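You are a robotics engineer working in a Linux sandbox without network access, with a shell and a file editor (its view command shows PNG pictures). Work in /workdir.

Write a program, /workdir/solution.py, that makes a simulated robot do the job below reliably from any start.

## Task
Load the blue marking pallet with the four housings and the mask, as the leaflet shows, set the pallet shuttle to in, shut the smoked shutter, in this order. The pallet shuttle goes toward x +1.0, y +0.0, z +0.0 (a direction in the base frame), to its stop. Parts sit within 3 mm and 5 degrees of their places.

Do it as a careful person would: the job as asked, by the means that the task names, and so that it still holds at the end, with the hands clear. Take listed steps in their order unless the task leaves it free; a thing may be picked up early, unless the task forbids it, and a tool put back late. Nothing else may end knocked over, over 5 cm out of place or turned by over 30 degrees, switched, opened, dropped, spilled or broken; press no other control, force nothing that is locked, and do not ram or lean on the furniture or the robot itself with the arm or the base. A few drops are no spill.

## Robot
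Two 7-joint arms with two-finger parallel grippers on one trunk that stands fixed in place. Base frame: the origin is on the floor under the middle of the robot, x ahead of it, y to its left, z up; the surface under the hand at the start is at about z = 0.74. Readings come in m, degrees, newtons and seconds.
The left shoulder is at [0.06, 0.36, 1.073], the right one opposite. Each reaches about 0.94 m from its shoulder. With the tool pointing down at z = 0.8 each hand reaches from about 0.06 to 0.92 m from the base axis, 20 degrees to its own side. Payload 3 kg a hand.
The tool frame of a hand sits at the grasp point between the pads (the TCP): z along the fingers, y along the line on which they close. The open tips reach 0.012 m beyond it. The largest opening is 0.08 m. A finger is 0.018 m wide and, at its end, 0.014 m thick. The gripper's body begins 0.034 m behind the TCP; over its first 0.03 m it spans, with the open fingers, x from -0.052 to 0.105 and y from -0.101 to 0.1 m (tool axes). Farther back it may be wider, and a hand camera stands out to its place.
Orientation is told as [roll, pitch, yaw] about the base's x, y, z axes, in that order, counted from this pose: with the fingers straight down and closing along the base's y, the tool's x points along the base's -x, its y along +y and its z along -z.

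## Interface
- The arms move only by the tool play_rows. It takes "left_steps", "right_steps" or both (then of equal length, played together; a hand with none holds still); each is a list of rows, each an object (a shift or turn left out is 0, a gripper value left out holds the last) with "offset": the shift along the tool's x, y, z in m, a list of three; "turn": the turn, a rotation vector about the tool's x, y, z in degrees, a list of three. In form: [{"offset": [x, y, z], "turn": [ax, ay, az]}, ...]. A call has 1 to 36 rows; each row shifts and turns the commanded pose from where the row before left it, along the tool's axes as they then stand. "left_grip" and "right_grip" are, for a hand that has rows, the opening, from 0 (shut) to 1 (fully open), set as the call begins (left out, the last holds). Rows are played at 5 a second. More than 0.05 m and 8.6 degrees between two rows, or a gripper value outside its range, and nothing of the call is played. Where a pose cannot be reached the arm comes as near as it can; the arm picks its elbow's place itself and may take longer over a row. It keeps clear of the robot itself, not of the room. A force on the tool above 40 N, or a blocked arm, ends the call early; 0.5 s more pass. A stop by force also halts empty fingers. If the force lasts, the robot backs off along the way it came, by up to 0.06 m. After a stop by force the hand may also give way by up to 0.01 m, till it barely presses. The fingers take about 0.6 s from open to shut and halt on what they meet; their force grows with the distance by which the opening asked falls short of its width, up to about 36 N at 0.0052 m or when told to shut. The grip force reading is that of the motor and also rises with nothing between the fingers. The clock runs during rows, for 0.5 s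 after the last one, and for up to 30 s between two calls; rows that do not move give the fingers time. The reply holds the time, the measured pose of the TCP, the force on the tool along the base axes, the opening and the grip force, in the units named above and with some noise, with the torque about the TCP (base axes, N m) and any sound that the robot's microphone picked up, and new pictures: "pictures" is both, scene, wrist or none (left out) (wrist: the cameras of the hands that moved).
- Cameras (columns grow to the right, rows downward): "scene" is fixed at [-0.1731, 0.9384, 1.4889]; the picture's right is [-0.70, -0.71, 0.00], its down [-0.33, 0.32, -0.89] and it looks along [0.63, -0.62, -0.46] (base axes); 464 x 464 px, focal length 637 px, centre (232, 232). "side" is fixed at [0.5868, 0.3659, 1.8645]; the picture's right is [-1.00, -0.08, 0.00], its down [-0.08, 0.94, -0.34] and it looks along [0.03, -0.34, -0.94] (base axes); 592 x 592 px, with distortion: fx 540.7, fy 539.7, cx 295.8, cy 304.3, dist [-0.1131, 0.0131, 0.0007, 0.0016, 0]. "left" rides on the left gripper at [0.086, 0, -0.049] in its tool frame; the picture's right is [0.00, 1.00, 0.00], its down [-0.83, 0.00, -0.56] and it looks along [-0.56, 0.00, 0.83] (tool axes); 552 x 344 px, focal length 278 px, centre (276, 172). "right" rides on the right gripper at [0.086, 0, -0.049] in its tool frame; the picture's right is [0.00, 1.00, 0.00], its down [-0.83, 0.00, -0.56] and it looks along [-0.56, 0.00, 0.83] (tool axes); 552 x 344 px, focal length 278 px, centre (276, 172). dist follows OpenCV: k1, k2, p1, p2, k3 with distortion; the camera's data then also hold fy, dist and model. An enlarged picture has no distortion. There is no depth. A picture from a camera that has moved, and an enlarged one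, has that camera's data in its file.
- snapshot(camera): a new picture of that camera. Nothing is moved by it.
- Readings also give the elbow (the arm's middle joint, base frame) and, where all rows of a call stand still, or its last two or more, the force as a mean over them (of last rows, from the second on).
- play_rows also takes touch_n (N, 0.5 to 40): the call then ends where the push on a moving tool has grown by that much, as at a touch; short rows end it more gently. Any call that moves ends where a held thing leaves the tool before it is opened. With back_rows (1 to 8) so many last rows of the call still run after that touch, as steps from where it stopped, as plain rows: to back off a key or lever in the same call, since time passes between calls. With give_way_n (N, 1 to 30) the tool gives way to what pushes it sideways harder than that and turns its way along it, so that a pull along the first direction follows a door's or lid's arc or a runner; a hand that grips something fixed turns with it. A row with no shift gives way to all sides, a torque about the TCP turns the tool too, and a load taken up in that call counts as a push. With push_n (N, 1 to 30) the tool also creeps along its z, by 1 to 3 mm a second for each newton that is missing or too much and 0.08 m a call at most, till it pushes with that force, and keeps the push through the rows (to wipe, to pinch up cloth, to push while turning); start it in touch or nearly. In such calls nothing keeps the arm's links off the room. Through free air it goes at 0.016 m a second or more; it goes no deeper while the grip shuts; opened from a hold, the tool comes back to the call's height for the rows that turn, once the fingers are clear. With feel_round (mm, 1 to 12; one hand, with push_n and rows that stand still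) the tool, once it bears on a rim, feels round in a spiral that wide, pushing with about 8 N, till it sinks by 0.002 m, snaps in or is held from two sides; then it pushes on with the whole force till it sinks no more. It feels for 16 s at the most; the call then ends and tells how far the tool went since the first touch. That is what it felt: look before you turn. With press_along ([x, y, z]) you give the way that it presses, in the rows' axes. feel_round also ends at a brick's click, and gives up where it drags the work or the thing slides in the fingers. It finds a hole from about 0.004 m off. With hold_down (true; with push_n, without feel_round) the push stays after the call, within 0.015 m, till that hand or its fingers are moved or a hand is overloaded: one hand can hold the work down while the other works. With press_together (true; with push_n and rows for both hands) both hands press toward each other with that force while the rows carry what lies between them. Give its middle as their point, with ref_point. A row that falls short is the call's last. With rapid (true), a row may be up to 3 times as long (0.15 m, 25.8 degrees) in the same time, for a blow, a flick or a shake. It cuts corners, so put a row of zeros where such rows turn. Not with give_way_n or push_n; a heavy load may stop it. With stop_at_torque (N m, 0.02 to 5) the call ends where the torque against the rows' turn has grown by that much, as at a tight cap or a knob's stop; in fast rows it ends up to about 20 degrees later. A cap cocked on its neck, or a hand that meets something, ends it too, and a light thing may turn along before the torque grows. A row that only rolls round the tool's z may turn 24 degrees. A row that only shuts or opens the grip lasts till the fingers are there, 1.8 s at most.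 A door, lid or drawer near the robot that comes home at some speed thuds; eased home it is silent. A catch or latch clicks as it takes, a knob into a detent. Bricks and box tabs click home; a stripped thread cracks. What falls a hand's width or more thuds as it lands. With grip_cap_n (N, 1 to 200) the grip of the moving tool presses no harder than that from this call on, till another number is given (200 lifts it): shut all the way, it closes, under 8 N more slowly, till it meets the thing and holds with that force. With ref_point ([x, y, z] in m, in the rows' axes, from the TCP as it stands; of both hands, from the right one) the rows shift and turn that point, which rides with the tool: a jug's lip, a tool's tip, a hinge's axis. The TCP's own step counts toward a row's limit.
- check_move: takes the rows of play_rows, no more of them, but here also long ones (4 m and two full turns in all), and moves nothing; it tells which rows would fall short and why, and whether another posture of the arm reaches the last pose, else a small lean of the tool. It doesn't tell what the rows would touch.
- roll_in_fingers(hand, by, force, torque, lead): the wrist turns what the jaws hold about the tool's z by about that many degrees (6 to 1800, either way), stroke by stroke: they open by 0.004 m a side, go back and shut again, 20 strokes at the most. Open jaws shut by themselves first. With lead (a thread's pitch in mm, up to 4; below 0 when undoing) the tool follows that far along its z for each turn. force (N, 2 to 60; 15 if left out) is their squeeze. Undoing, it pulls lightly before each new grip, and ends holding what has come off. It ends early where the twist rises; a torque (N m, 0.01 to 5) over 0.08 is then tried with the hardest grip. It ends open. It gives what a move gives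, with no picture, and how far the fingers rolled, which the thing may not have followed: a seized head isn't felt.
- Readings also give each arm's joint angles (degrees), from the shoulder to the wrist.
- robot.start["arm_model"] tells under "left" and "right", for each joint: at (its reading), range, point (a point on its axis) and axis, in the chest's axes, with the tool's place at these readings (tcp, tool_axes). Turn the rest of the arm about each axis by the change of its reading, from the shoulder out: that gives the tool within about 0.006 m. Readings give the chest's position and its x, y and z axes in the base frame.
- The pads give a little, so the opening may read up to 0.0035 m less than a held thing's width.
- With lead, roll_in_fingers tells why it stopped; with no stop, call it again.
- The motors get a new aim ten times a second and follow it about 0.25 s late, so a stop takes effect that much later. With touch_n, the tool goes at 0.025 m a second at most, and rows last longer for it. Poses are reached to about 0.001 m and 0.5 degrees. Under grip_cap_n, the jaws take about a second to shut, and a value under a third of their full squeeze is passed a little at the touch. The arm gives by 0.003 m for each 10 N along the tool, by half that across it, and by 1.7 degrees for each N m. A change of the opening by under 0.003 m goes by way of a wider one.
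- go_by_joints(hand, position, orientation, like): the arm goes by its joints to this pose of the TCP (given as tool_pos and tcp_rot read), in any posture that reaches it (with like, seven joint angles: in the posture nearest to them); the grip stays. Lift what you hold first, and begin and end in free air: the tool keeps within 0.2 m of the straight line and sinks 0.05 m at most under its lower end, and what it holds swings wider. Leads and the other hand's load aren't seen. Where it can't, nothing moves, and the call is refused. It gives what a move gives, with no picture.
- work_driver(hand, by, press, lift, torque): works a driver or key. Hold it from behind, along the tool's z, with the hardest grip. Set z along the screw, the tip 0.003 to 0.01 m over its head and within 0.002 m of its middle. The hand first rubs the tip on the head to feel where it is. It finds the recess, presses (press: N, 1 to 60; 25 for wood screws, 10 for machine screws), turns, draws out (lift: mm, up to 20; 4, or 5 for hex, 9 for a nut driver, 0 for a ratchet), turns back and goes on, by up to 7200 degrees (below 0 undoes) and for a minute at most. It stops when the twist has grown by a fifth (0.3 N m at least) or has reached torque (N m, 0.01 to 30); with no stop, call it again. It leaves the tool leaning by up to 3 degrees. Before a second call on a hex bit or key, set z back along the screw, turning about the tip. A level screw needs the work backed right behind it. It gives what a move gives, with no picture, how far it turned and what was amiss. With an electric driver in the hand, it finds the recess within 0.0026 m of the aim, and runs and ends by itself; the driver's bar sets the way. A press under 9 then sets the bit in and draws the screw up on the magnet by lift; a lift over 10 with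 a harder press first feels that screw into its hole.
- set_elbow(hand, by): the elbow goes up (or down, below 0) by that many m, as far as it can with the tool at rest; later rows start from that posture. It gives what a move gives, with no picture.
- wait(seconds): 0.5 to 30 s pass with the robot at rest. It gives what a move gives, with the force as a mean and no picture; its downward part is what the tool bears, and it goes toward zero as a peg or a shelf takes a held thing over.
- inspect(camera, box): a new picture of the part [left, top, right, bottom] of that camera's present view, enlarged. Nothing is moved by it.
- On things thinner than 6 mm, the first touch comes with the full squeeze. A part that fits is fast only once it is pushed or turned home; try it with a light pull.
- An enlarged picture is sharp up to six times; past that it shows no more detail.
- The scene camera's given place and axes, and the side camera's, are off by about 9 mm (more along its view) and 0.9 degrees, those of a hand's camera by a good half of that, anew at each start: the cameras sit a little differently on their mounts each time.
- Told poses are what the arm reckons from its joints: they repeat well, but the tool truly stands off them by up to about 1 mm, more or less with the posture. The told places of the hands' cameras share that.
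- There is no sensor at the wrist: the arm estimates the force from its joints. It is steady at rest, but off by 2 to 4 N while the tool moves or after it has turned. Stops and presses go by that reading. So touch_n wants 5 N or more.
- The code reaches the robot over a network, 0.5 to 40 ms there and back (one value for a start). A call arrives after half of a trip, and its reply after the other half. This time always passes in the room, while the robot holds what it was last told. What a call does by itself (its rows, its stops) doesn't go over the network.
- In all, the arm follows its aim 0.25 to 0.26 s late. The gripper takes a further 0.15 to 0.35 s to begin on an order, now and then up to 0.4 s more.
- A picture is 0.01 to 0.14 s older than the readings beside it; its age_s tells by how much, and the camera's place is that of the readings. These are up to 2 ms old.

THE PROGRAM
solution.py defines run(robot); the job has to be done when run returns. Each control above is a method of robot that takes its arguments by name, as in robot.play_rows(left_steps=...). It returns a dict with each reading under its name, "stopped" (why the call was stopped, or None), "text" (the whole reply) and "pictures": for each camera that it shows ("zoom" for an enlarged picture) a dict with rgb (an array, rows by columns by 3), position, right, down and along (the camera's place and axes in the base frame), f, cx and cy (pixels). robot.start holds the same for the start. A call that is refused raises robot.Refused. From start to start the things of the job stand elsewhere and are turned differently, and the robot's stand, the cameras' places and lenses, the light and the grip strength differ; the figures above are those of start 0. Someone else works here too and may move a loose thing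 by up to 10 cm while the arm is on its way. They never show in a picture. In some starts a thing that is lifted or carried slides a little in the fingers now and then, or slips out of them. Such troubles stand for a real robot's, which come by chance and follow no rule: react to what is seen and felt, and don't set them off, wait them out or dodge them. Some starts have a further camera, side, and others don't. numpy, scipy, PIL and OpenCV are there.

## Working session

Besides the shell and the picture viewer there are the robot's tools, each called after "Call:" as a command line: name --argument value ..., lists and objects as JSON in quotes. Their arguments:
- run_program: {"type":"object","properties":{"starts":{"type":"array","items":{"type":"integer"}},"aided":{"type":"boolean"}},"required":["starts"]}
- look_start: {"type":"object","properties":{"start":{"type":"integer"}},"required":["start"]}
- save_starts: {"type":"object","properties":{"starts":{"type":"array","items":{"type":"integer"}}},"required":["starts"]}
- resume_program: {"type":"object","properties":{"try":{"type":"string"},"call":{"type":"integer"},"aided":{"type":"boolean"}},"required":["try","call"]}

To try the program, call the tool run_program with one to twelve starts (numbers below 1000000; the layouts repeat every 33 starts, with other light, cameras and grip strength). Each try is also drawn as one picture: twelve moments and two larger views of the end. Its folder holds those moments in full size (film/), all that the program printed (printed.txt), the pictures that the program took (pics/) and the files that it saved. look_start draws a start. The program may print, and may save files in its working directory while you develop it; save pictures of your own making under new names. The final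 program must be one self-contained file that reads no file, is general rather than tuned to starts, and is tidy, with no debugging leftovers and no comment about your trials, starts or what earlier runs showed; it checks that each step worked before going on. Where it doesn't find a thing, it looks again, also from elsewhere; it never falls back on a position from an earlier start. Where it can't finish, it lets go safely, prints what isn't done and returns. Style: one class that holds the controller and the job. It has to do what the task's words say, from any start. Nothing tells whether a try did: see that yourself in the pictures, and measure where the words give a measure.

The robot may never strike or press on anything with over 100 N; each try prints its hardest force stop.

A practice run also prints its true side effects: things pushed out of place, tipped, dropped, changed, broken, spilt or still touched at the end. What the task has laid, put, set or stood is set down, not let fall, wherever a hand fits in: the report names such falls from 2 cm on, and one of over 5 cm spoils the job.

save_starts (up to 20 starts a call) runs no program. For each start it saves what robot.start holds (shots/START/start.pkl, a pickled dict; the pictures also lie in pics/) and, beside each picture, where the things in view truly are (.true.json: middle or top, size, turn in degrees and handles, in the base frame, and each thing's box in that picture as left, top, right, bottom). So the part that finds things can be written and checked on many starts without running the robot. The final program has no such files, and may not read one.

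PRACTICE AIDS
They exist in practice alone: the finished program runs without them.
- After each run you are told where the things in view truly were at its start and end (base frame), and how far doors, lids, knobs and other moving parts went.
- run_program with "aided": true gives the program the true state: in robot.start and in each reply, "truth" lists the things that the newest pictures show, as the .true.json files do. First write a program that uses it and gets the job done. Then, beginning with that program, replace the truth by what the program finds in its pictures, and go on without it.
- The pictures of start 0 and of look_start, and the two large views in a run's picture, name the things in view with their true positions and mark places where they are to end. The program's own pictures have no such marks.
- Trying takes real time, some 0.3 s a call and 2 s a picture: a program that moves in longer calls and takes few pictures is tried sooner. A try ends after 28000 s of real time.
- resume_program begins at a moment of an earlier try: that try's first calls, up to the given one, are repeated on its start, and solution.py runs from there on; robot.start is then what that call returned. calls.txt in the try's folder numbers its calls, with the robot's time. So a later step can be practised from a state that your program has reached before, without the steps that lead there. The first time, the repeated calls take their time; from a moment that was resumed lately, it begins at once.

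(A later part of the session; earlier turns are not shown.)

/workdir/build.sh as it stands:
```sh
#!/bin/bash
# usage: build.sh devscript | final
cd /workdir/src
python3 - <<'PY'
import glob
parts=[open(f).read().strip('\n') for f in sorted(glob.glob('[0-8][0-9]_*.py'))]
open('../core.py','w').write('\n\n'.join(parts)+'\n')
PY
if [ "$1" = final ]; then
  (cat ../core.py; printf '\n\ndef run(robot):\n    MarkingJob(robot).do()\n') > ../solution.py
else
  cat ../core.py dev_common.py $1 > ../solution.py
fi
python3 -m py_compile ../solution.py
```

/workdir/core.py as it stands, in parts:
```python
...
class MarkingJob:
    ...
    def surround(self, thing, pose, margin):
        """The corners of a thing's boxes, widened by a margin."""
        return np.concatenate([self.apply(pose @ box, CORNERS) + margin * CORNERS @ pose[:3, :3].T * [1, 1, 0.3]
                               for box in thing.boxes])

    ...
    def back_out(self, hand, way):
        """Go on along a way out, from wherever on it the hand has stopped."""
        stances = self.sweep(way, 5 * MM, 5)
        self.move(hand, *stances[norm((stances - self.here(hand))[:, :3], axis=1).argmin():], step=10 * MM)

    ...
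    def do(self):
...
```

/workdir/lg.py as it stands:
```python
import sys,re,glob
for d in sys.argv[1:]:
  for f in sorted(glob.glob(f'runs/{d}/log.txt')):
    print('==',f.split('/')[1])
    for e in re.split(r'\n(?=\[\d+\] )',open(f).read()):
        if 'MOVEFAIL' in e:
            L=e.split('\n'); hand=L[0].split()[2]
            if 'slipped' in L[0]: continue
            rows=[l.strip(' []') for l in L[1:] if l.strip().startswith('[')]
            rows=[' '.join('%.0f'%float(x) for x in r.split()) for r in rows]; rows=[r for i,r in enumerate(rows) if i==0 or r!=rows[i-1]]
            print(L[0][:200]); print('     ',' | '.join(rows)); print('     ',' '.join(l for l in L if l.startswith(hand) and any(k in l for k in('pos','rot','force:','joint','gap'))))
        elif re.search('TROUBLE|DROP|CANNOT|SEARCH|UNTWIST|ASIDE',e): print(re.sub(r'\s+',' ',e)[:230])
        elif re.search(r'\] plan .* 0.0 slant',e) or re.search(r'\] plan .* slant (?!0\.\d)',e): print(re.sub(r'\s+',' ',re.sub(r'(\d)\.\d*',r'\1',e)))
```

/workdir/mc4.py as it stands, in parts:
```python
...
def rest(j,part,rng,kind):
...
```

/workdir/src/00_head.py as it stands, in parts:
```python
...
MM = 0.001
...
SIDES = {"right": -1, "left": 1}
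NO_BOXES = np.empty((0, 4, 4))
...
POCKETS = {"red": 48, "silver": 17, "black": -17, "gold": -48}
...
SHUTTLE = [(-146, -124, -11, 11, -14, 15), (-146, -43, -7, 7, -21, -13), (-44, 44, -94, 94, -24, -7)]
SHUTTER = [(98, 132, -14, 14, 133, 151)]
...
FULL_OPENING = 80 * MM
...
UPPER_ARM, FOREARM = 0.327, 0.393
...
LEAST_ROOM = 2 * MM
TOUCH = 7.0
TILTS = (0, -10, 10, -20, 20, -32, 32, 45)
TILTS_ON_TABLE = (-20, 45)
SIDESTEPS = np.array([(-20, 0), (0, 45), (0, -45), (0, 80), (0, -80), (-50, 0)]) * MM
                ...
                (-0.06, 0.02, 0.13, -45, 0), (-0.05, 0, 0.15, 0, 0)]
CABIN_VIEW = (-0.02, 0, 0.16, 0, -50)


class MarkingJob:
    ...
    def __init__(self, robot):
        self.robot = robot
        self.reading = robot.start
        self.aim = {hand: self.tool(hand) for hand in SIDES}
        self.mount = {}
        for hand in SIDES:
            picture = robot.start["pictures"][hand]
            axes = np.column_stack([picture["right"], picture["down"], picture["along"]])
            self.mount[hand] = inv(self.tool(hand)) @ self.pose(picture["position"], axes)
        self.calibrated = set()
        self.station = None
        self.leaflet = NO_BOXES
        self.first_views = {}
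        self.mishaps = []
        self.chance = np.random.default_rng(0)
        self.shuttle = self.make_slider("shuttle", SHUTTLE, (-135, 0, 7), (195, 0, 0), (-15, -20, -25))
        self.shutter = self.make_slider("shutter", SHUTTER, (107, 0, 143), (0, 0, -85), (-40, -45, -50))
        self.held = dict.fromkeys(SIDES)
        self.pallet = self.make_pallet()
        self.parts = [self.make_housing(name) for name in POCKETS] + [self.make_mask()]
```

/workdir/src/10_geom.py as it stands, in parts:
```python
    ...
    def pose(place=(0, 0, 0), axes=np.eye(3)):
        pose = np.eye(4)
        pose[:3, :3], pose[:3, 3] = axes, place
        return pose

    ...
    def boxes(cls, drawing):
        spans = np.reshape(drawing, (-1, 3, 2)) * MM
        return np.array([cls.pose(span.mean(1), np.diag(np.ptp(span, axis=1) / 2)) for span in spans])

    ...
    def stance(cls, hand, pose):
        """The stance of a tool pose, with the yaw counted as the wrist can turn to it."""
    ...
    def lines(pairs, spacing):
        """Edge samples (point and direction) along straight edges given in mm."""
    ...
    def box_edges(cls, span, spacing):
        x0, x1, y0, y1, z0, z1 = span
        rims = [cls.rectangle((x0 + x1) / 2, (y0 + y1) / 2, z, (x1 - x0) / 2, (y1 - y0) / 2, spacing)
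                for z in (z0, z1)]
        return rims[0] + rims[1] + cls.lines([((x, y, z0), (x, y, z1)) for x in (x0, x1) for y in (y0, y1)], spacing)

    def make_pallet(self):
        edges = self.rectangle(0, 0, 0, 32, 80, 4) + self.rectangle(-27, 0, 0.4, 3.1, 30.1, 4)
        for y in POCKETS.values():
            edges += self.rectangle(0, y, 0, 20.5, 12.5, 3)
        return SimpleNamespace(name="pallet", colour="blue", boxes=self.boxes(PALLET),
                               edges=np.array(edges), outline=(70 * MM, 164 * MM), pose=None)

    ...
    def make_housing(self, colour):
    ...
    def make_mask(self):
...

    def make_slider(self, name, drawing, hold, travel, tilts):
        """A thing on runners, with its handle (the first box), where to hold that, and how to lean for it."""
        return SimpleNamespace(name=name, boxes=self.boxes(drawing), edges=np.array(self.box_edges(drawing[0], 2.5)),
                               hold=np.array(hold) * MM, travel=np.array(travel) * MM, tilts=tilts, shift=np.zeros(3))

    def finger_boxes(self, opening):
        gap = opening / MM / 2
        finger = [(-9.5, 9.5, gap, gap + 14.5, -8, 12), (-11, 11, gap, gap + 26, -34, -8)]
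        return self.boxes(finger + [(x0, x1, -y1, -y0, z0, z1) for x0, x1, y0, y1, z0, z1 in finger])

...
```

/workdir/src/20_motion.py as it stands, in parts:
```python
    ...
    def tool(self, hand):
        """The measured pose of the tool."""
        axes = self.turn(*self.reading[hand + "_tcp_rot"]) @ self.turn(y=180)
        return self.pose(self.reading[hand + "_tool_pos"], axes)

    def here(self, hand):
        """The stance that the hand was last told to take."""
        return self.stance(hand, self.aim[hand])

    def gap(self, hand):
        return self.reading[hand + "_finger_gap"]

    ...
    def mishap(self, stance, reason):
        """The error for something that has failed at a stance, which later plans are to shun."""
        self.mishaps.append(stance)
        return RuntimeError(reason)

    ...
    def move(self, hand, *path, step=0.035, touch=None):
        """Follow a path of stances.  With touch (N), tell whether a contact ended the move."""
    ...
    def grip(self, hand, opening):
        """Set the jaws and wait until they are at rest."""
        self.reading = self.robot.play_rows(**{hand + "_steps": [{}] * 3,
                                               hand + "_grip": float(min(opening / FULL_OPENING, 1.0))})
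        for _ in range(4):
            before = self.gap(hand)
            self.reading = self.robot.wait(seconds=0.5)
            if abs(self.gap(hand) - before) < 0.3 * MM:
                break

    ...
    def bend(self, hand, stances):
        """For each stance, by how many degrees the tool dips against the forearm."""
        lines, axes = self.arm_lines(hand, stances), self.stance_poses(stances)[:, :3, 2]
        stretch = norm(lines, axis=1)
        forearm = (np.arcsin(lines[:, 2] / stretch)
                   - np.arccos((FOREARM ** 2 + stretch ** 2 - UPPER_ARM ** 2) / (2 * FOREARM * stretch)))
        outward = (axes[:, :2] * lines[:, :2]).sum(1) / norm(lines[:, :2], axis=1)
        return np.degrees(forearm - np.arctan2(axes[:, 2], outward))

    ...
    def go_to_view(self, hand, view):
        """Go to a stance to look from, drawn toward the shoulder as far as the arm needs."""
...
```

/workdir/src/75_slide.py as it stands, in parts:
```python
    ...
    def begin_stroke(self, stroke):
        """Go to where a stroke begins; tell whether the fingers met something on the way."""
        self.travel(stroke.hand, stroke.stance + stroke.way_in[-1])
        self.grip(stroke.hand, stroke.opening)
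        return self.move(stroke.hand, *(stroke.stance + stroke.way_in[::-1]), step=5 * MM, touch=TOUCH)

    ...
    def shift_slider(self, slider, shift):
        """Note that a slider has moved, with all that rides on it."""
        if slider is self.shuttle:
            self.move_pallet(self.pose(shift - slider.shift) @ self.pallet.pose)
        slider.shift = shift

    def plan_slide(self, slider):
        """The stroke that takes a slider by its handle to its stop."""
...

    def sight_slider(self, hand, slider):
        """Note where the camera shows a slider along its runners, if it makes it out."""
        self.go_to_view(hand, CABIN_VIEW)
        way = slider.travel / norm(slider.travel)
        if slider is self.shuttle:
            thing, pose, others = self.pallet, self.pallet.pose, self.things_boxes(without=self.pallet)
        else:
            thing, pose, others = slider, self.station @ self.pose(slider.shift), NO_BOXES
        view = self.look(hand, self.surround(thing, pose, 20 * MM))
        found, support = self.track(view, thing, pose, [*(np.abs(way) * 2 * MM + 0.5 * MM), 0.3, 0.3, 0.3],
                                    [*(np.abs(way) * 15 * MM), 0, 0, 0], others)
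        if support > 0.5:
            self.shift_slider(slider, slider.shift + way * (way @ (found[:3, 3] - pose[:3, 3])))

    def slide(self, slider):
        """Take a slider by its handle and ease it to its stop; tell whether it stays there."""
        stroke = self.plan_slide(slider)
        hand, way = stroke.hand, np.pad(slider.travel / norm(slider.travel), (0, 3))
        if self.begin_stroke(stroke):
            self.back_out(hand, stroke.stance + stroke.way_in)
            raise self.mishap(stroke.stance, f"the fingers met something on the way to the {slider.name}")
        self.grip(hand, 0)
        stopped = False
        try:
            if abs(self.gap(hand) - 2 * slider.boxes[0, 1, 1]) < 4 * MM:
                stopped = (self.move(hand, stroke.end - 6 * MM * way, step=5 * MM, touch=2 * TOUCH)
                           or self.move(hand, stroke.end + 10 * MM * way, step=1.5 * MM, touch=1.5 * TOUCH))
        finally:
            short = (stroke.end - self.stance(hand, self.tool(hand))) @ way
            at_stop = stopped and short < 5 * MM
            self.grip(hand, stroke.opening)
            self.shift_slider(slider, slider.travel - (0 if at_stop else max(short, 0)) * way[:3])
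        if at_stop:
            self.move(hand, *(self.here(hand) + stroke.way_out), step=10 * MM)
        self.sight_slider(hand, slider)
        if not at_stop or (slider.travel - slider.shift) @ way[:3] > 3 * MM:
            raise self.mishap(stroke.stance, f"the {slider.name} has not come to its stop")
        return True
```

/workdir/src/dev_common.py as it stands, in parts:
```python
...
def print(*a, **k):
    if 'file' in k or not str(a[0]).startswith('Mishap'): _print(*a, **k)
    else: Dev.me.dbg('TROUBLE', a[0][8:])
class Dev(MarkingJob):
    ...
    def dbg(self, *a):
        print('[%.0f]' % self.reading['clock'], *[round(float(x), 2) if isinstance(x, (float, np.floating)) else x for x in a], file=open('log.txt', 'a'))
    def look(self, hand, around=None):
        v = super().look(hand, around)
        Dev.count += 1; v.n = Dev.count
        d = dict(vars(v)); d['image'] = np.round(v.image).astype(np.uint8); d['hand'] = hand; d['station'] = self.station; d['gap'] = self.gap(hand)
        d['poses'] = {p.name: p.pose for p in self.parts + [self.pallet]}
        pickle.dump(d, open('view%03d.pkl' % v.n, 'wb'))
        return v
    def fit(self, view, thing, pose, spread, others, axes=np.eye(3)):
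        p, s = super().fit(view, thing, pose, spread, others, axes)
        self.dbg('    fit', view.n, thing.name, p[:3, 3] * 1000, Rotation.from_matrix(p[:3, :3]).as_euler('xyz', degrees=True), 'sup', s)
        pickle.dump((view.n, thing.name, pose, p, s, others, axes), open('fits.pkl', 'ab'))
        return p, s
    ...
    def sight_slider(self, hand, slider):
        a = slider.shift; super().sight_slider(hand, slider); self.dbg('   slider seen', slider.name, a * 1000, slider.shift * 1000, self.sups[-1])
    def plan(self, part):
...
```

View /workdir/v/a.png

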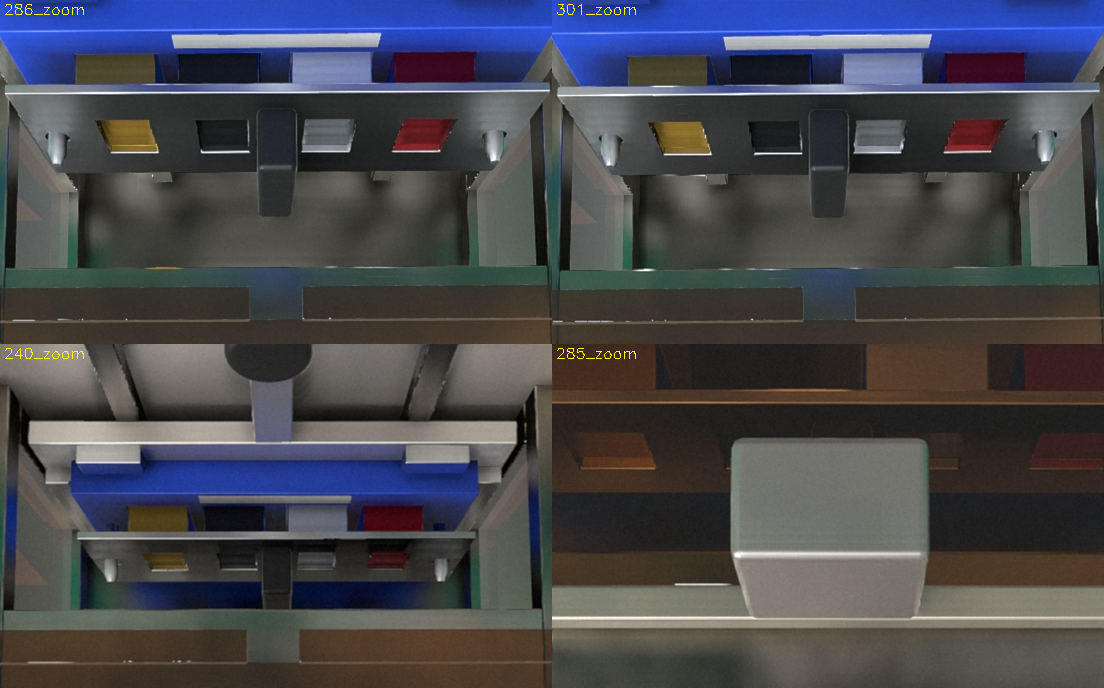

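```bash
cd /workdir && cat > solution.py <<'E'
import numpy as np
def show(t,r): print(t, r['clock'], r['right_tool_pos'], r['right_tcp_rot'], r['right_force'], r['right_finger_gap'], r['right_grip_force'], r['right_joint angles'], r['stopped'])
def run(robot):
    show('start',robot.start)
    r=robot.play_rows(right_steps=[{}]*3,right_grip=0.0); show('grip',r); print(r['text'][:700])
    r=robot.wait(seconds=0.5); show('wait',r)
    r=robot.snapshot(camera='right')
    a=np.radians(20)
    for k in range(6):
        r=robot.play_rows(right_steps=[{'offset':[-0.005*np.cos(a),0,0.005*np.sin(a)]}]*6,touch_n=14); show('push',r)
E
```

```text
(no output)
```

Call:
resume_program --try "040_start49" --call 238

```text
start 49: the program ran to its end; ended at 377 s after 9 calls; force stops 1, the hardest at 40 N; side effects: none; picture: runs/041_start49/film.png
truly, at the start (base frame, m): sensor housing middle [0.544, 0.174, 0.751], turned -162.0 degrees; sensor housing middle [0.385, -0.21, 0.751], turned 101.0 degrees; sensor housing middle [0.352, 0.185, 0.751], turned 107.0 degrees; sensor housing middle [0.428, -0.303, 0.751], turned -1.0 degrees; marking mask middle [0.666, 0.266, 0.751], turned 21.0 degrees; pallet shuttle middle [0.423, -0.01, 0.763], slid to 0.0 (shut 0.0, open 0.195); smoked shutter middle [0.568, -0.01, 0.894], slid to 0.0846 (shut 0.0, open 0.085); leaflet middle [0.687, -0.369, 0.873], turned -86.0 degrees; marking pallet middle [0.435, -0.01, 0.785], turned -90.0 degrees
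truly, at the end (base frame, m): sensor housing middle [0.527, 0.038, 0.782], turned -90.0 degrees; sensor housing middle [0.527, 0.007, 0.782], turned 90.0 degrees; sensor housing middle [0.527, -0.027, 0.782], turned 90.0 degrees; sensor housing middle [0.527, -0.058, 0.782], turned -90.0 degrees; marking mask middle [0.527, -0.01, 0.804], turned 90.0 degrees; pallet shuttle middle [0.515, -0.01, 0.763], slid to 0.0918 (shut 0.0, open 0.195); smoked shutter middle [0.568, -0.01, 0.894], slid to 0.0846 (shut 0.0, open 0.085); marking pallet middle [0.527, -0.01, 0.785], turned -90.0 degrees; leaflet middle [0.687, -0.369, 0.873], turned -86.0 degrees
truly, parts that move: pallet shuttle slides from 0 (shut) to 195 (open) mm: 0 at the start, 0 to 91.8 on the way, 91.8 at the end; smoked shutter slides from 0 (shut) to 85 (open) mm: 84.6 at the start, 84.6 to 84.6 on the way, 84.6 at the end
start 364.3 [0.3012, -0.01, 0.7873] [0.4, -19.9, -0.3] [-0.5, -0.9, 1.6] 0.0378 0.1 [90.4, 21.9, -37.2, 149.1, -62.3, 3.6, 118.6] None
grip 365.2 [0.3016, -0.0102, 0.7874] [0.2, -19.9, -0.2] [0.2, -0.5, 2.4] 0.0218 37.3 [90.0, 21.8, -36.8, 149.1, -61.8, 4.1, 118.1] stopped in row 1 (right hand): the force on the tool passed its limit at 40 N (the readings are from after the stop); the commanded pose is now the measured one
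clock: 365.2
left_tool_pos: [0.36, 0.5215, 1.1182]
left_tcp_rot: [-0.1, 0.1, 0.3]
left_force: [-0.2, 0.8, 1.7]
left_mean force: [0.07, 0.35, 1.82]
left_torque: [-0.1, -0.18, -0.05]
left_finger_gap: 0.0277
left_grip_force: 0.0
left_joint angles: [-10.5, -40.9, -14.9, 147.8, -10.1, 72.5, -18.5]
left_elbow: [-0.088, 0.354, 1.3642]
right_tool_pos: [0.3016, -0.0102, 0.7874]
right_tcp_rot: [0.2, -19.9, -0.2]
right_force: [0.2, -0.5, 2.4]
right_mean force: [-0.43, -0.62, 1.58]
right_torque: [0.03, 0.09, 0.09]
right_finger_gap: 0.0218
right_grip_force: 37.3
right_joint angles: [90.0, 21.8, -36.8, 149.1, -61.8, 4.1, 118.1]
right_elbow: [0.1091, -0.1809, 1.342]
right joints allow a turn about the tool
wait 366.3 [0.3016, -0.0102, 0.7874] [0.1, -19.9, -0.2] [-0.6, 0.0, 1.6] 0.0218 0.3 [90.0, 21.8, -36.7, 149.1, -61.7, 4.1, 118.0] None
push 368.0 [0.3314, -0.0103, 0.7875] [0.2, -19.8, -0.2] [-1.8, -0.6, -1.3] 0.0218 0.1 [91.0, 24.4, -39.9, 148.5, -49.4, 1.0, 104.9] None
push 369.8 [0.3615, -0.0108, 0.7873] [0.2, -19.9, -0.2] [1.5, -0.2, 0.5] 0.0218 0.1 [85.8, 25.8, -37.5, 146.3, -44.2, 0.5, 97.2] None
push 371.5 [0.3919, -0.0107, 0.7878] [0.2, -19.9, -0.2] [-0.5, -0.3, 1.2] 0.0218 0.1 [78.5, 26.5, -33.2, 143.3, -42.5, 1.3, 92.3] None
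push 373.2 [0.4218, -0.0114, 0.7875] [0.1, -19.8, -0.2] [-0.6, 1.6, -1.6] 0.0218 0.2 [71.5, 27.5, -29.1, 140.1, -40.7, 2.0, 87.6] None
push 374.9 [0.4514, -0.0105, 0.7871] [0.1, -19.9, -0.2] [-1.5, -0.1, -0.1] 0.0218 0.0 [65.0, 28.8, -24.8, 136.5, -38.6, 3.3, 82.9] None
push 376.6 [0.4816, -0.0116, 0.7873] [0.1, -19.9, -0.2] [-1.3, -0.6, 1.0] 0.0218 0.0 [58.8, 30.1, -20.9, 132.8, -36.6, 4.6, 78.2] None
```

```bash
cd /workdir && ./build.sh final; ls runs | tail -1
```

```text
041_start49
```

```bash
cd /workdir && cp -r src src_c3b && python - <<'E'
def sub(p,old,new):
    s=open('src/'+p).read(); assert s.count(old)==1,(p,old); open('src/'+p,'w').write(s.replace(old,new))
def between(p,a,b,new):
    s=open('src/'+p).read(); i=s.index(a); k=s.index(b,i) if b else len(s); open('src/'+p,'w').write(s[:i]+new+s[k:])
sub('20_motion.py','''        stretch = norm(lines, axis=1)
        forearm = (np.arcsin(lines[:, 2] / stretch)
                   - np.arccos((FOREARM ** 2 + stretch ** 2 - UPPER_ARM ** 2) / (2 * FOREARM * stretch)))
''','''        stretch = norm(lines, axis=1)
        cosine = (FOREARM ** 2 + stretch ** 2 - UPPER_ARM ** 2) / (2 * FOREARM * stretch)
        forearm = np.arcsin(lines[:, 2] / stretch) - np.arccos(np.minimum(cosine, 1))
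''')
sub('20_motion.py','''        """Set the jaws and wait until they are at rest."""
        self.reading = self.robot.play_rows(**{hand + "_steps": [{}] * 3,
                                               hand + "_grip": float(min(opening / FULL_OPENING, 1.0))})
''','''        """Set the jaws, once more if a stop by force has halted them, and wait until they are at rest."""
        for _ in range(3):
            self.reading = self.robot.play_rows(**{hand + "_steps": [{}] * 3,
                                                   hand + "_grip": float(min(opening / FULL_OPENING, 1.0))})
            if not self.reading["stopped"]:
                break
            self.aim[hand] = self.tool(hand)
''')
sub('00_head.py','''CABIN_VIEW = (-0.02, 0, 0.16, 0, -50)
''','''SHUTTLE_VIEW = (-0.08, 0, 0.19, 0, -25)
SHUTTER_VIEW = (-0.02, 0, 0.16, 0, -50)
''')
sub('00_head.py','''TOUCH = 7.0
''','''TOUCH = 7.0
SLIDER_DOUBT = 8 * MM  # how far the camera may be wrong about a slider
''')
between('00_head.py','        self.shuttle = self.make_slider',None,'''        self.held = dict.fromkeys(SIDES)
        self.pallet = self.make_pallet()
        self.parts = [self.make_housing(name) for name in POCKETS] + [self.make_mask()]
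        self.shuttle = self.make_shuttle()
        self.shutter = self.make_shutter()
''')
between('10_geom.py','    def make_slider(','    def finger_boxes','''    def make_slider(self, name, drawing, hold, travel, **traits):
        """A thing on runners, which is held by its first box.

        hold, travel  where to hold it, and its way to the stop (mm)
        tilts         how the hand may be tilted for it
        sign, view    what the camera tells its place by, and from where
        """
        return SimpleNamespace(name=name, boxes=self.boxes(drawing), hold=np.array(hold) * MM,
                               travel=np.array(travel) * MM, shift=np.zeros(3), **traits)

    def make_shuttle(self):
        things = [(self.pallet, np.eye(4))] + [(part, part.seat) for part in self.parts]
        load = SimpleNamespace(boxes=np.concatenate([seat @ thing.boxes for thing, seat in things]),
                               edges=np.concatenate([thing.edges + [seat[:3, 3], (0, 0, 0)] for thing, seat in things]))
        return self.make_slider("shuttle", SHUTTLE, (-135, 0, 7), (195, 0, 0),
                                tilts=(-15, -20, -25), sign=load, view=SHUTTLE_VIEW)

    def make_shutter(self):
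        handle = SimpleNamespace(boxes=self.boxes(SHUTTER), edges=np.array(self.box_edges(SHUTTER[0], 2.5)))
        return self.make_slider("shutter", SHUTTER, (107, 0, 143), (0, 0, -85),
                                tilts=(-40, -45, -50), sign=handle, view=SHUTTER_VIEW)

''')
between('75_slide.py','    def sight_slider(',None,'''    def sight_slider(self, hand, slider):
        """Look along a slider's runners, and note its place if that is clearly not the expected one."""
        self.go_to_view(hand, slider.view)
        shifts = [slider.shift, *np.linspace(0, slider.travel, round(norm(slider.travel) / (2.5 * MM)))]
        poses = [self.station @ self.pose(shift) for shift in shifts]
        view = self.look(hand, np.concatenate([self.surround(slider.sign, pose, 10 * MM) for pose in poses]))
        supports = [self.fit(view, slider.sign, pose, [1.5 * MM] * 3 + [0.3] * 3, NO_BOXES)[1] for pose in poses]
        seen = shifts[np.argmax(supports)]
        if max(supports) > max(supports[0] + 0.1, 0.45) and norm(seen - slider.shift) > SLIDER_DOUBT:
            self.shift_slider(slider, seen)

    def push_home(self, stroke, way):
        """Push a handle on for as long as it gives; tell whether it has come up against something."""
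        hand = stroke.hand
        self.move(hand, stroke.end - 6 * MM * way, step=5 * MM, touch=2 * TOUCH)
        for _ in range(5):
            before = self.tool(hand)[:3, 3]
            touched = self.move(hand, stroke.end + 12 * MM * way, step=1.5 * MM, touch=1.5 * TOUCH)
            if not touched or (self.tool(hand)[:3, 3] - before) @ way[:3] < MM:
                return touched
        return False

    def slide(self, slider):
        """Take a slider by its handle and ease it to its stop; tell whether it stays there."""
        stroke = self.plan_slide(slider)
        hand, way = stroke.hand, np.pad(slider.travel / norm(slider.travel), (0, 3))
        if self.begin_stroke(stroke):
            self.back_out(hand, stroke.stance + stroke.way_in)
            self.sight_slider(hand, slider)
            raise self.mishap(stroke.stance, f"the fingers met something on the way to the {slider.name}")
        self.grip(hand, 0)
        stopped = False
        try:
            stopped = abs(self.gap(hand) - 2 * slider.boxes[0, 1, 1]) < 4 * MM and self.push_home(stroke, way)
        finally:
            short = (stroke.end - self.stance(hand, self.tool(hand))) @ way
            at_stop = stopped and short < SLIDER_DOUBT
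            self.grip(hand, stroke.opening)
            self.shift_slider(slider, slider.travel - (0 if at_stop else max(short, 0)) * way[:3])
        if at_stop:
            self.move(hand, *(self.here(hand) + stroke.way_out), step=10 * MM)
        self.sight_slider(hand, slider)
        if not at_stop or norm(slider.travel - slider.shift) > MM:
            raise self.mishap(stroke.stance, f"the {slider.name} has not come to its stop")
        return True
''')
sub('dev_common.py','''        self.dbg('    fit', view.n''','''        if not hasattr(thing, 'name'):
            self.sups.append(round(float(s), 2)); return p, s
        self.dbg('    fit', view.n''')
sub('dev_common.py',"""        a = slider.shift; super().sight_slider(hand, slider); self.dbg('   slider seen', slider.name, a * 1000, slider.shift * 1000, self.sups[-1])""",
"""        a = slider.shift; self.sups = []; super().sight_slider(hand, slider); S = np.array(self.sups[1:]); k = S.argmax(); at = np.linspace(0, norm(slider.travel) * 1000, len(S))
        self.dbg('SLIDER seen', slider.name, 'expected', norm(a) * 1000, self.sups[0], 'best', at[k], S[k], 'rival', S[np.abs(at - at[k]) > 9].max(), 'noted', norm(slider.shift) * 1000, 'view', Dev.count)""")
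open('src/dev_lose.py','w').write('''class Lose(Dev):
    lost = ()
    def push_home(self, stroke, way):
        key = int(abs(way[2]))
        if key not in self.lost:
            self.lost += (key,)
            share = np.random.default_rng(int(self.reading['clock'] * 10)).uniform(0.05, 0.92)
            self.move(stroke.hand, stroke.stance + share * (stroke.end - stroke.stance), step=5 * MM, touch=2 * TOUCH)
            self.dbg('SLIDER lost at', share * norm((stroke.end - stroke.stance)[:3]) * 1000)
            self.grip(stroke.hand, stroke.opening)
        return super().push_home(stroke, way)
def run(robot):
    j = Lose(robot)
    try:
        j.do()
    except Exception:
        traceback.print_exc()
''')
E
sed -i "s/TROUBLE|DROP|CANNOT|SEARCH|UNTWIST|ASIDE/TROUBLE|DROP|SLIDER|ASIDE/" lg.py
./build.sh final && awk 'length>120' solution.py; grep -n 'CABIN_VIEW' solution.py; ./build.sh dev_lose.py
```

```text
(no output)
```

Call:
run_program --starts '[49,107,206,56,203,200]'

```text
start 49: the program ran to its end; ended at 434 s after 262 calls; force stops 0; side effects: none; picture: runs/042_start49/film.png
truly, at the start (base frame, m): sensor housing middle [0.544, 0.174, 0.751], turned -162.0 degrees; sensor housing middle [0.385, -0.21, 0.751], turned 101.0 degrees; sensor housing middle [0.352, 0.185, 0.751], turned 107.0 degrees; sensor housing middle [0.428, -0.303, 0.751], turned -1.0 degrees; marking mask middle [0.666, 0.266, 0.751], turned 21.0 degrees; pallet shuttle middle [0.423, -0.01, 0.763], slid to 0.0 (shut 0.0, open 0.195); smoked shutter middle [0.568, -0.01, 0.894], slid to 0.0846 (shut 0.0, open 0.085); leaflet middle [0.687, -0.369, 0.873], turned -86.0 degrees; marking pallet middle [0.435, -0.01, 0.785], turned -90.0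 degrees
truly, at the end (base frame, m): sensor housing middle [0.63, 0.038, 0.782], turned -90.0 degrees; sensor housing middle [0.63, 0.008, 0.782], turned 90.0 degrees; sensor housing middle [0.63, -0.026, 0.782], turned 90.0 degrees; sensor housing middle [0.63, -0.057, 0.782], turned -91.0 degrees; marking mask middle [0.63, -0.01, 0.804], turned 90.0 degrees; pallet shuttle middle [0.618, -0.01, 0.763], slid to 0.195 (shut 0.0, open 0.195); smoked shutter middle [0.568, -0.01, 0.81], slid to -0.0 (shut 0.0, open 0.085)
truly, parts that move: pallet shuttle slides from 0 (shut) to 195 (open) mm: 0 at the start, 0 to 195 on the way, 195 at the end; smoked shutter slides from 0 (shut) to 85 (open) mm: 84.6 at the start, -0 to 84.6 on the way, -0 at the end
Done: the pallet is loaded, the shuttle is in and the shutter is shut.

start 107: the program ran to its end; ended at 462 s after 312 calls; force stops 0; side effects: none; picture: runs/042_start107/film.png
truly, at the start (base frame, m): sensor housing middle [0.58, 0.164, 0.751], turned 152.0 degrees; sensor housing middle [0.718, 0.217, 0.751], turned 97.0 degrees; sensor housing middle [0.599, 0.311, 0.751], turned 27.0 degrees; sensor housing middle [0.608, -0.177, 0.751], turned -154.0 degrees; marking mask middle [0.862, 0.386, 0.751], turned 149.0 degrees; pallet shuttle middle [0.723, 0.04, 0.763], slid to 0.0 (shut 0.0, open 0.195); smoked shutter middle [0.868, 0.04, 0.894], slid to 0.0846 (shut 0.0, open 0.085); marking pallet middle [0.735, 0.04, 0.785], turned -90.0 degrees
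truly, at the end (base frame, m): sensor housing middle [0.93, 0.089, 0.782], turned 90.0 degrees; sensor housing middle [0.93, 0.058, 0.782], turned 90.0 degrees; sensor housing middle [0.93, 0.024, 0.782], turned 89.0 degrees; sensor housing middle [0.93, -0.007, 0.782], turned -90.0 degrees; marking mask middle [0.93, 0.041, 0.804], turned 90.0 degrees; pallet shuttle middle [0.918, 0.04, 0.763], slid to 0.195 (shut 0.0, open 0.195); smoked shutter middle [0.868, 0.04, 0.81], slid to -0.0 (shut 0.0, open 0.085)
truly, parts that move: pallet shuttle slides from 0 (shut) to 195 (open) mm: 0 at the start, 0 to 195 on the way, 195 at the end; smoked shutter slides from 0 (shut) to 85 (open) mm: 84.6 at the start, -0 to 84.6 on the way, -0 at the end
Done: the pallet is loaded, the shuttle is in and the shutter is shut.

start 206: the program ran to its end; ended at 399 s after 258 calls; force stops 0; side effects: none; picture: runs/042_start206/film.png
truly, at the start (base frame, m): sensor housing middle [0.58, 0.164, 0.751], turned 152.0 degrees; sensor housing middle [0.718, 0.217, 0.751], turned 97.0 degrees; sensor housing middle [0.599, 0.311, 0.751], turned 27.0 degrees; sensor housing middle [0.608, -0.177, 0.751], turned -154.0 degrees; marking mask middle [0.862, 0.386, 0.751], turned 149.0 degrees; pallet shuttle middle [0.723, 0.04, 0.763], slid to 0.0 (shut 0.0, open 0.195); smoked shutter middle [0.868, 0.04, 0.894], slid to 0.0846 (shut 0.0, open 0.085); marking pallet middle [0.735, 0.04, 0.785], turned -90.0 degrees
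truly, at the end (base frame, m): sensor housing middle [0.93, 0.088, 0.782], turned 90.0 degrees; sensor housing middle [0.93, 0.058, 0.782], turned 90.0 degrees; sensor housing middle [0.931, 0.024, 0.782], turned 90.0 degrees; marking mask middle [0.931, 0.04, 0.804], turned 90.0 degrees; pallet shuttle middle [0.918, 0.04, 0.763], slid to 0.195 (shut 0.0, open 0.195); smoked shutter middle [0.868, 0.04, 0.81], slid to -0.0 (shut 0.0, open 0.085)
truly, parts that move: pallet shuttle slides from 0 (shut) to 195 (open) mm: 0 at the start, 0 to 195 on the way, 195 at the end; smoked shutter slides from 0 (shut) to 85 (open) mm: 84.6 at the start, -0 to 84.6 on the way, -0 at the end
Done: the pallet is loaded, the shuttle is in and the shutter is shut.

start 56: the program ran to its end; ended at 833 s after 530 calls; force stops 0; side effects: none; picture: runs/042_start56/film.png
truly, at the start (base frame, m): sensor housing middle [0.823, 0.396, 0.751], turned -123.0 degrees; sensor housing middle [0.827, -0.165, 0.751], turned -29.0 degrees; sensor housing middle [0.774, 0.248, 0.751], turned -142.0 degrees; sensor housing middle [0.743, -0.158, 0.751], turned -156.0 degrees; marking mask middle [0.686, 0.26, 0.751], turned 87.0 degrees; pallet shuttle middle [0.773, 0.04, 0.763], slid to 0.0 (shut 0.0, open 0.195); smoked shutter middle [0.918, 0.04, 0.894], slid to 0.0846 (shut 0.0, open 0.085)
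truly, at the end (base frame, m): sensor housing middle [0.981, 0.088, 0.782], turned -90.0 degrees; sensor housing middle [0.981, 0.057, 0.782], turned -90.0 degrees; sensor housing middle [0.981, 0.023, 0.782], turned -90.0 degrees; sensor housing middle [0.981, -0.007, 0.782], turned -90.0 degrees; marking mask middle [0.981, 0.04, 0.804], turned 90.0 degrees; pallet shuttle middle [0.968, 0.04, 0.763], slid to 0.195 (shut 0.0, open 0.195); smoked shutter middle [0.918, 0.04, 0.81], slid to -0.0 (shut 0.0, open 0.085)
truly, parts that move: pallet shuttle slides from 0 (shut) to 195 (open) mm: 0 at the start, 0 to 195 on the way, 195 at the end; smoked shutter slides from 0 (shut) to 85 (open) mm: 84.6 at the start, -0 to 84.6 on the way, -0 at the end
Done: the pallet is loaded, the shuttle is in and the shutter is shut.

start 203: the program ran to its end; ended at 383 s after 240 calls; force stops 0; side effects: none; picture: runs/042_start203/film.png
truly, at the start (base frame, m): sensor housing middle [0.523, 0.266, 0.751], turned 75.0 degrees; sensor housing middle [0.572, -0.245, 0.751], turned -167.0 degrees; sensor housing middle [0.475, 0.322, 0.751], turned 68.0 degrees; sensor housing middle [0.496, -0.1, 0.751], turned 19.0 degrees; marking mask middle [0.634, 0.319, 0.751], turned -87.0 degrees; pallet shuttle middle [0.523, 0.09, 0.763], slid to 0.0 (shut 0.0, open 0.195); smoked shutter middle [0.668, 0.09, 0.894], slid to 0.0846 (shut 0.0, open 0.085); marking pallet middle [0.535, 0.09, 0.785], turned -90.0 degrees; leaflet middle [0.796, -0.282, 0.873], turned -90.0 degrees
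truly, at the end (base frame, m): sensor housing middle [0.729, 0.138, 0.782], turned 90.0 degrees; sensor housing middle [0.73, 0.108, 0.782], turned -90.0 degrees; sensor housing middle [0.73, 0.074, 0.782], turned 90.0 degrees; sensor housing middle [0.729, 0.043, 0.782], turned 90.0 degrees; marking mask middle [0.73, 0.091, 0.804], turned -89.0 degrees; pallet shuttle middle [0.718, 0.09, 0.763], slid to 0.195 (shut 0.0, open 0.195); smoked shutter middle [0.668, 0.09, 0.81], slid to -0.0 (shut 0.0, open 0.085); reflector box middle [0.507, -0.728, 0.751], turned -85.0 degrees
truly, parts that move: pallet shuttle slides from 0 (shut) to 195 (open) mm: 0 at the start, 0 to 195 on the way, 195 at the end; smoked shutter slides from 0 (shut) to 85 (open) mm: 84.6 at the start, -0 to 84.6 on the way, -0 at the end
Done: the pallet is loaded, the shuttle is in and the shutter is shut.

start 200: the program ran to its end; ended at 917 s after 575 calls; force stops 0; side effects: none; picture: runs/042_start200/film.png
truly, at the start (base frame, m): sensor housing middle [0.348, 0.22, 0.751], turned 111.0 degrees; sensor housing middle [0.436, -0.233, 0.751], turned 135.0 degrees; sensor housing middle [0.559, 0.395, 0.751], turned 165.0 degrees; sensor housing middle [0.46, -0.168, 0.751], turned 65.0 degrees; marking mask middle [0.651, 0.256, 0.751], turned -26.0 degrees; pallet shuttle middle [0.473, 0.04, 0.763], slid to 0.0 (shut 0.0, open 0.195); smoked shutter middle [0.618, 0.04, 0.894], slid to 0.0846 (shut 0.0, open 0.085); leaflet middle [0.833, -0.318, 0.873], turned -91.0 degrees; marking pallet middle [0.485, 0.04, 0.785], turned -90.0 degrees
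truly, at the end (base frame, m): sensor housing middle [0.679, 0.089, 0.782], turned 90.0 degrees; sensor housing middle [0.68, 0.058, 0.782], turned -90.0 degrees; sensor housing middle [0.68, 0.024, 0.782], turned 90.0 degrees; sensor housing middle [0.68, -0.007, 0.782], turned 90.0 degrees; marking mask middle [0.68, 0.04, 0.804], turned -90.0 degrees; pallet shuttle middle [0.668, 0.04, 0.763], slid to 0.195 (shut 0.0, open 0.195); smoked shutter middle [0.618, 0.04, 0.81], slid to -0.0 (shut 0.0, open 0.085)
truly, parts that move: pallet shuttle slides from 0 (shut) to 195 (open) mm: 0 at the start, 0 to 195 on the way, 195 at the end; smoked shutter slides from 0 (shut) to 85 (open) mm: 84.6 at the start, -0 to 84.6 on the way, -0 at the end
Done: the pallet is loaded, the shuttle is in and the shutter is shut.
```

```bash
cd /workdir && ./build.sh final; python lg.py '042_*' | grep -v ' plan ' | cut -c1-170
```

```text
== 042_start107
[107] TROUBLE the red housing is not where it was seen.
[243] TROUBLE the gold housing slipped out of the fingers.
[372] SLIDER lost at 156.47
[385] SLIDER seen shuttle expected 195.0 0.32 best 157.01 0.56 rival 0.4 noted 157.01 view 71
[385] TROUBLE the shuttle has not come to its stop.
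[408] SLIDER seen shuttle expected 195.0 0.56 best 192.47 0.56 rival 0.42 noted 195.0 view 72
[424] SLIDER lost at 52.78
[435] SLIDER seen shutter expected 85.0 0.44 best 85.0 0.44 rival 0.31 noted 85.0 view 73
[435] TROUBLE the shutter has not come to its stop.
[455] SLIDER seen shutter expected 85.0 0.4 best 82.42 0.44 rival 0.31 noted 85.0 view 74
== 042_start200
[126] TROUBLE the silver housing slipped out of the fingers.
[327] TROUBLE the silver housing slipped out of the fingers.
[390] TROUBLE no grasp silver housing [-69.82 34.57 -21.05]
[390] DROP drag left [404.06 79.97 783.32 -27.64 -8.63 0. ] [-25.98 15. ]
[463] TROUBLE the silver housing slipped out of the fingers.
[554] TROUBLE the black housing is not where it was seen.
[578] TROUBLE the black housing slipped out of the fingers.
[718] TROUBLE the mask slipped out of the fingers.
[808] SLIDER lost at 68.77
[827] SLIDER seen shuttle expected 195.0 0.34 best 111.43 0.68 rival 0.45 noted 111.43 view 151
[827] TROUBLE the shuttle has not come to its stop.
[852] SLIDER seen shuttle expected 195.0 0.65 best 192.47 0.66 rival 0.46 noted 195.0 view 152
[865] SLIDER lost at 9.44
[878] SLIDER seen shutter expected 85.0 0.62 best 85.0 0.62 rival 0.38 noted 85.0 view 153
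[878] TROUBLE the shutter has not come to its stop.
[910] SLIDER seen shutter expected 85.0 0.58 best 85.0 0.58 rival 0.32 noted 85.0 view 154
== 042_start203
[285] SLIDER lost at 106.75
[301] SLIDER seen shuttle expected 195.0 0.17 best 119.03 0.68 rival 0.43 noted 119.03 view 39
[301] TROUBLE the shuttle has not come to its stop.
[326] SLIDER seen shuttle expected 195.0 0.66 best 195.0 0.66 rival 0.41 noted 195.0 view 40
[341] SLIDER lost at 62.08
[355] SLIDER seen shutter expected 85.0 0.82 best 85.0 0.82 rival 0.29 noted 85.0 view 41
[355] TROUBLE the shutter has not come to its stop.
[377] SLIDER seen shutter expected 85.0 0.73 best 85.0 0.73 rival 0.29 noted 85.0 view 42
== 042_start206
[305] SLIDER lost at 126.24
[322] SLIDER seen shuttle expected 195.0 0.27 best 121.56 0.51 rival 0.4 noted 121.56 view 53
[322] TROUBLE the shuttle has not come to its stop.
[346] SLIDER seen shuttle expected 195.0 0.65 best 192.47 0.67 rival 0.42 noted 195.0 view 54
[360] SLIDER lost at 30.76
[372] SLIDER seen shutter expected 85.0 0.72 best 85.0 0.72 rival 0.27 noted 85.0 view 55
[372] TROUBLE the shutter has not come to its stop.
[392] SLIDER seen shutter expected 85.0 0.67 best 85.0 0.67 rival 0.36 noted 85.0 view 56
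== 042_start49
[317] SLIDER lost at 178.72
[342] SLIDER seen shuttle expected 195.0 0.4 best 179.81 0.58 rival 0.43 noted 179.81 view 40
[342] TROUBLE the shuttle has not come to its stop.
[373] SLIDER seen shuttle expected 195.0 0.66 best 195.0 0.66 rival 0.47 noted 195.0 view 41
[394] SLIDER lost at 9.05
[406] SLIDER seen shutter expected 85.0 0.77 best 85.0 0.77 rival 0.3 noted 85.0 view 42
[406] TROUBLE the shutter has not come to its stop.
[426] SLIDER seen shutter expected 85.0 0.83 best 85.0 0.83 rival 0.31 noted 85.0 view 43
== 042_start56
[97] TROUBLE the red housing slipped out of the fingers.
[181] TROUBLE the red housing slipped out of the fingers.
[602] TROUBLE the gold housing does not go into its place.
[738] SLIDER lost at 59.55
[754] SLIDER seen shuttle expected 195.0 0.27 best 119.03 0.69 rival 0.5 noted 119.03 view 122
[754] TROUBLE the shuttle has not come to its stop.
[778] SLIDER seen shuttle expected 195.0 0.6 best 195.0 0.6 rival 0.46 noted 195.0 view 123
[794] SLIDER lost at 55.92
[805] SLIDER seen shutter expected 85.0 0.69 best 85.0 0.69 rival 0.3 noted 85.0 view 124
[805] TROUBLE the shutter has not come to its stop.
[826] SLIDER seen shutter expected 85.0 0.69 best 85.0 0.69 rival 0.32 noted 85.0 view 125
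```

```bash
cd /workdir && awk '/^\[4[5-9][0-9]\]/{f=1} /^\[69[0-9]\]/{f=0} f' runs/042_start56/log.txt | grep 'plan\|TROUBLE\|picked\|hold change\|lower\|shows\|SEARCH' | cut -c1-170
```

```text
[450] plan black housing right [638.03 115.45 766.03  -0.   -20.    -0.  ] [785.27  21.94 796.69  89.91 -20.    -0.  ] 0.01 slant 0.0 0.0
[465] picked 39.1
[470]    hold change [-0.49 -0.09 -0.07] [-0.01  0.29  0.  ] 0.96
[480]    lower [ 0.1  -0.18  0.73] [0.4, -0.3, 0.1]
[484]    shows black housing
[484] plan gold housing right [ 740.76 -158.    766.02   23.65  -20.     -0.  ] [785.3   -9.67 796.57  90.2  -20.    -0.  ] 0.01 slant 0.0 0.0
[497] picked 39.1
[501]    hold change [-1.22  0.31  4.06] [-0.08  1.98  0.08] 0.8
[511]    lower [-0.01  1.18  7.92] [-0.6, 3.2, 1.0]
[513]    hold change [-0.19  0.22  0.04] [-0.03 -0.1   0.05] 0.83
[523]    lower [ 0.63 -0.1   8.69] [-0.7, -0.2, 0.5]
[526]    hold change [-0.05  0.08  0.08] [-0.01  0.02  0.02] 0.83
[536]    lower [ 0.62 -0.12  9.19] [0.2, 1.2, 0.1]
[538]    hold change [0.52 0.06 1.25] [ 0.04  2.34 -0.03] 0.83
[549]    lower [ 0.34 -0.08  8.86] [-0.2, -0.5, 0.3]
[551]    hold change [-0.03  0.08 -0.  ] [ 0.01 -0.01 -0.  ] 0.85
[561]    lower [0.47 0.43 8.56] [-1.1, 0.3, 0.7]
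[564]    hold change [-0.02  0.01  0.06] [ 0.   0.1 -0. ] 0.83
[574]    lower [0.63 0.18 8.62] [0.5, 0.5, -0.4]
[577]    hold change [-0.03 -0.04 -0.05] [-0.01 -0.14  0.01] 0.79
[587]    lower [-0.09  0.54  7.55] [-0.8, 1.4, 0.5]
[589]    hold change [-0.07  0.04  0.02] [-0.02 -0.05  0.02] 0.81
[600]    lower [0.54 0.17 8.72] [0.6, 0.0, 0.9]
[602] TROUBLE the gold housing does not go into its place.
[610]    lower [-0.27 -0.58 -0.54] [-0.6, 0.9, -0.8]
[645] SEARCH gold housing guess [632.94 114.6  751.  ] found [634.33 114.56 750.12] mark 0.67 [111, 112, 113, 114, 115]
[645] SEARCH tilt 0.3
[654] plan gold housing right [632.57 114.51 765.14  -0.35 -20.18   0.23] [784.9   -9.54 796.56  90.43 -19.99   0.01] 0.01 slant 0.3 0.01
[669] picked 39.1
[675]    hold change [ 0.24 -0.1   0.07] [-0.02 -0.25  0.01] 0.76
[685]    lower [0.5  0.15 1.02] [0.3, -0.2, 0.8]
[689]    shows gold housing
```

```bash
cd /workdir && ./build.sh final && cp solution.py final_candidate_4.py && grep -c '^class ' solution.py; awk 'length>120' solution.py | wc -l; grep -n -i 'dbg\|debug\|open(\|pickle' solution.py; python -m pyflakes solution.py 2>&1 | head
```

```text
1
0
python3.13: No module named pyflakes
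```

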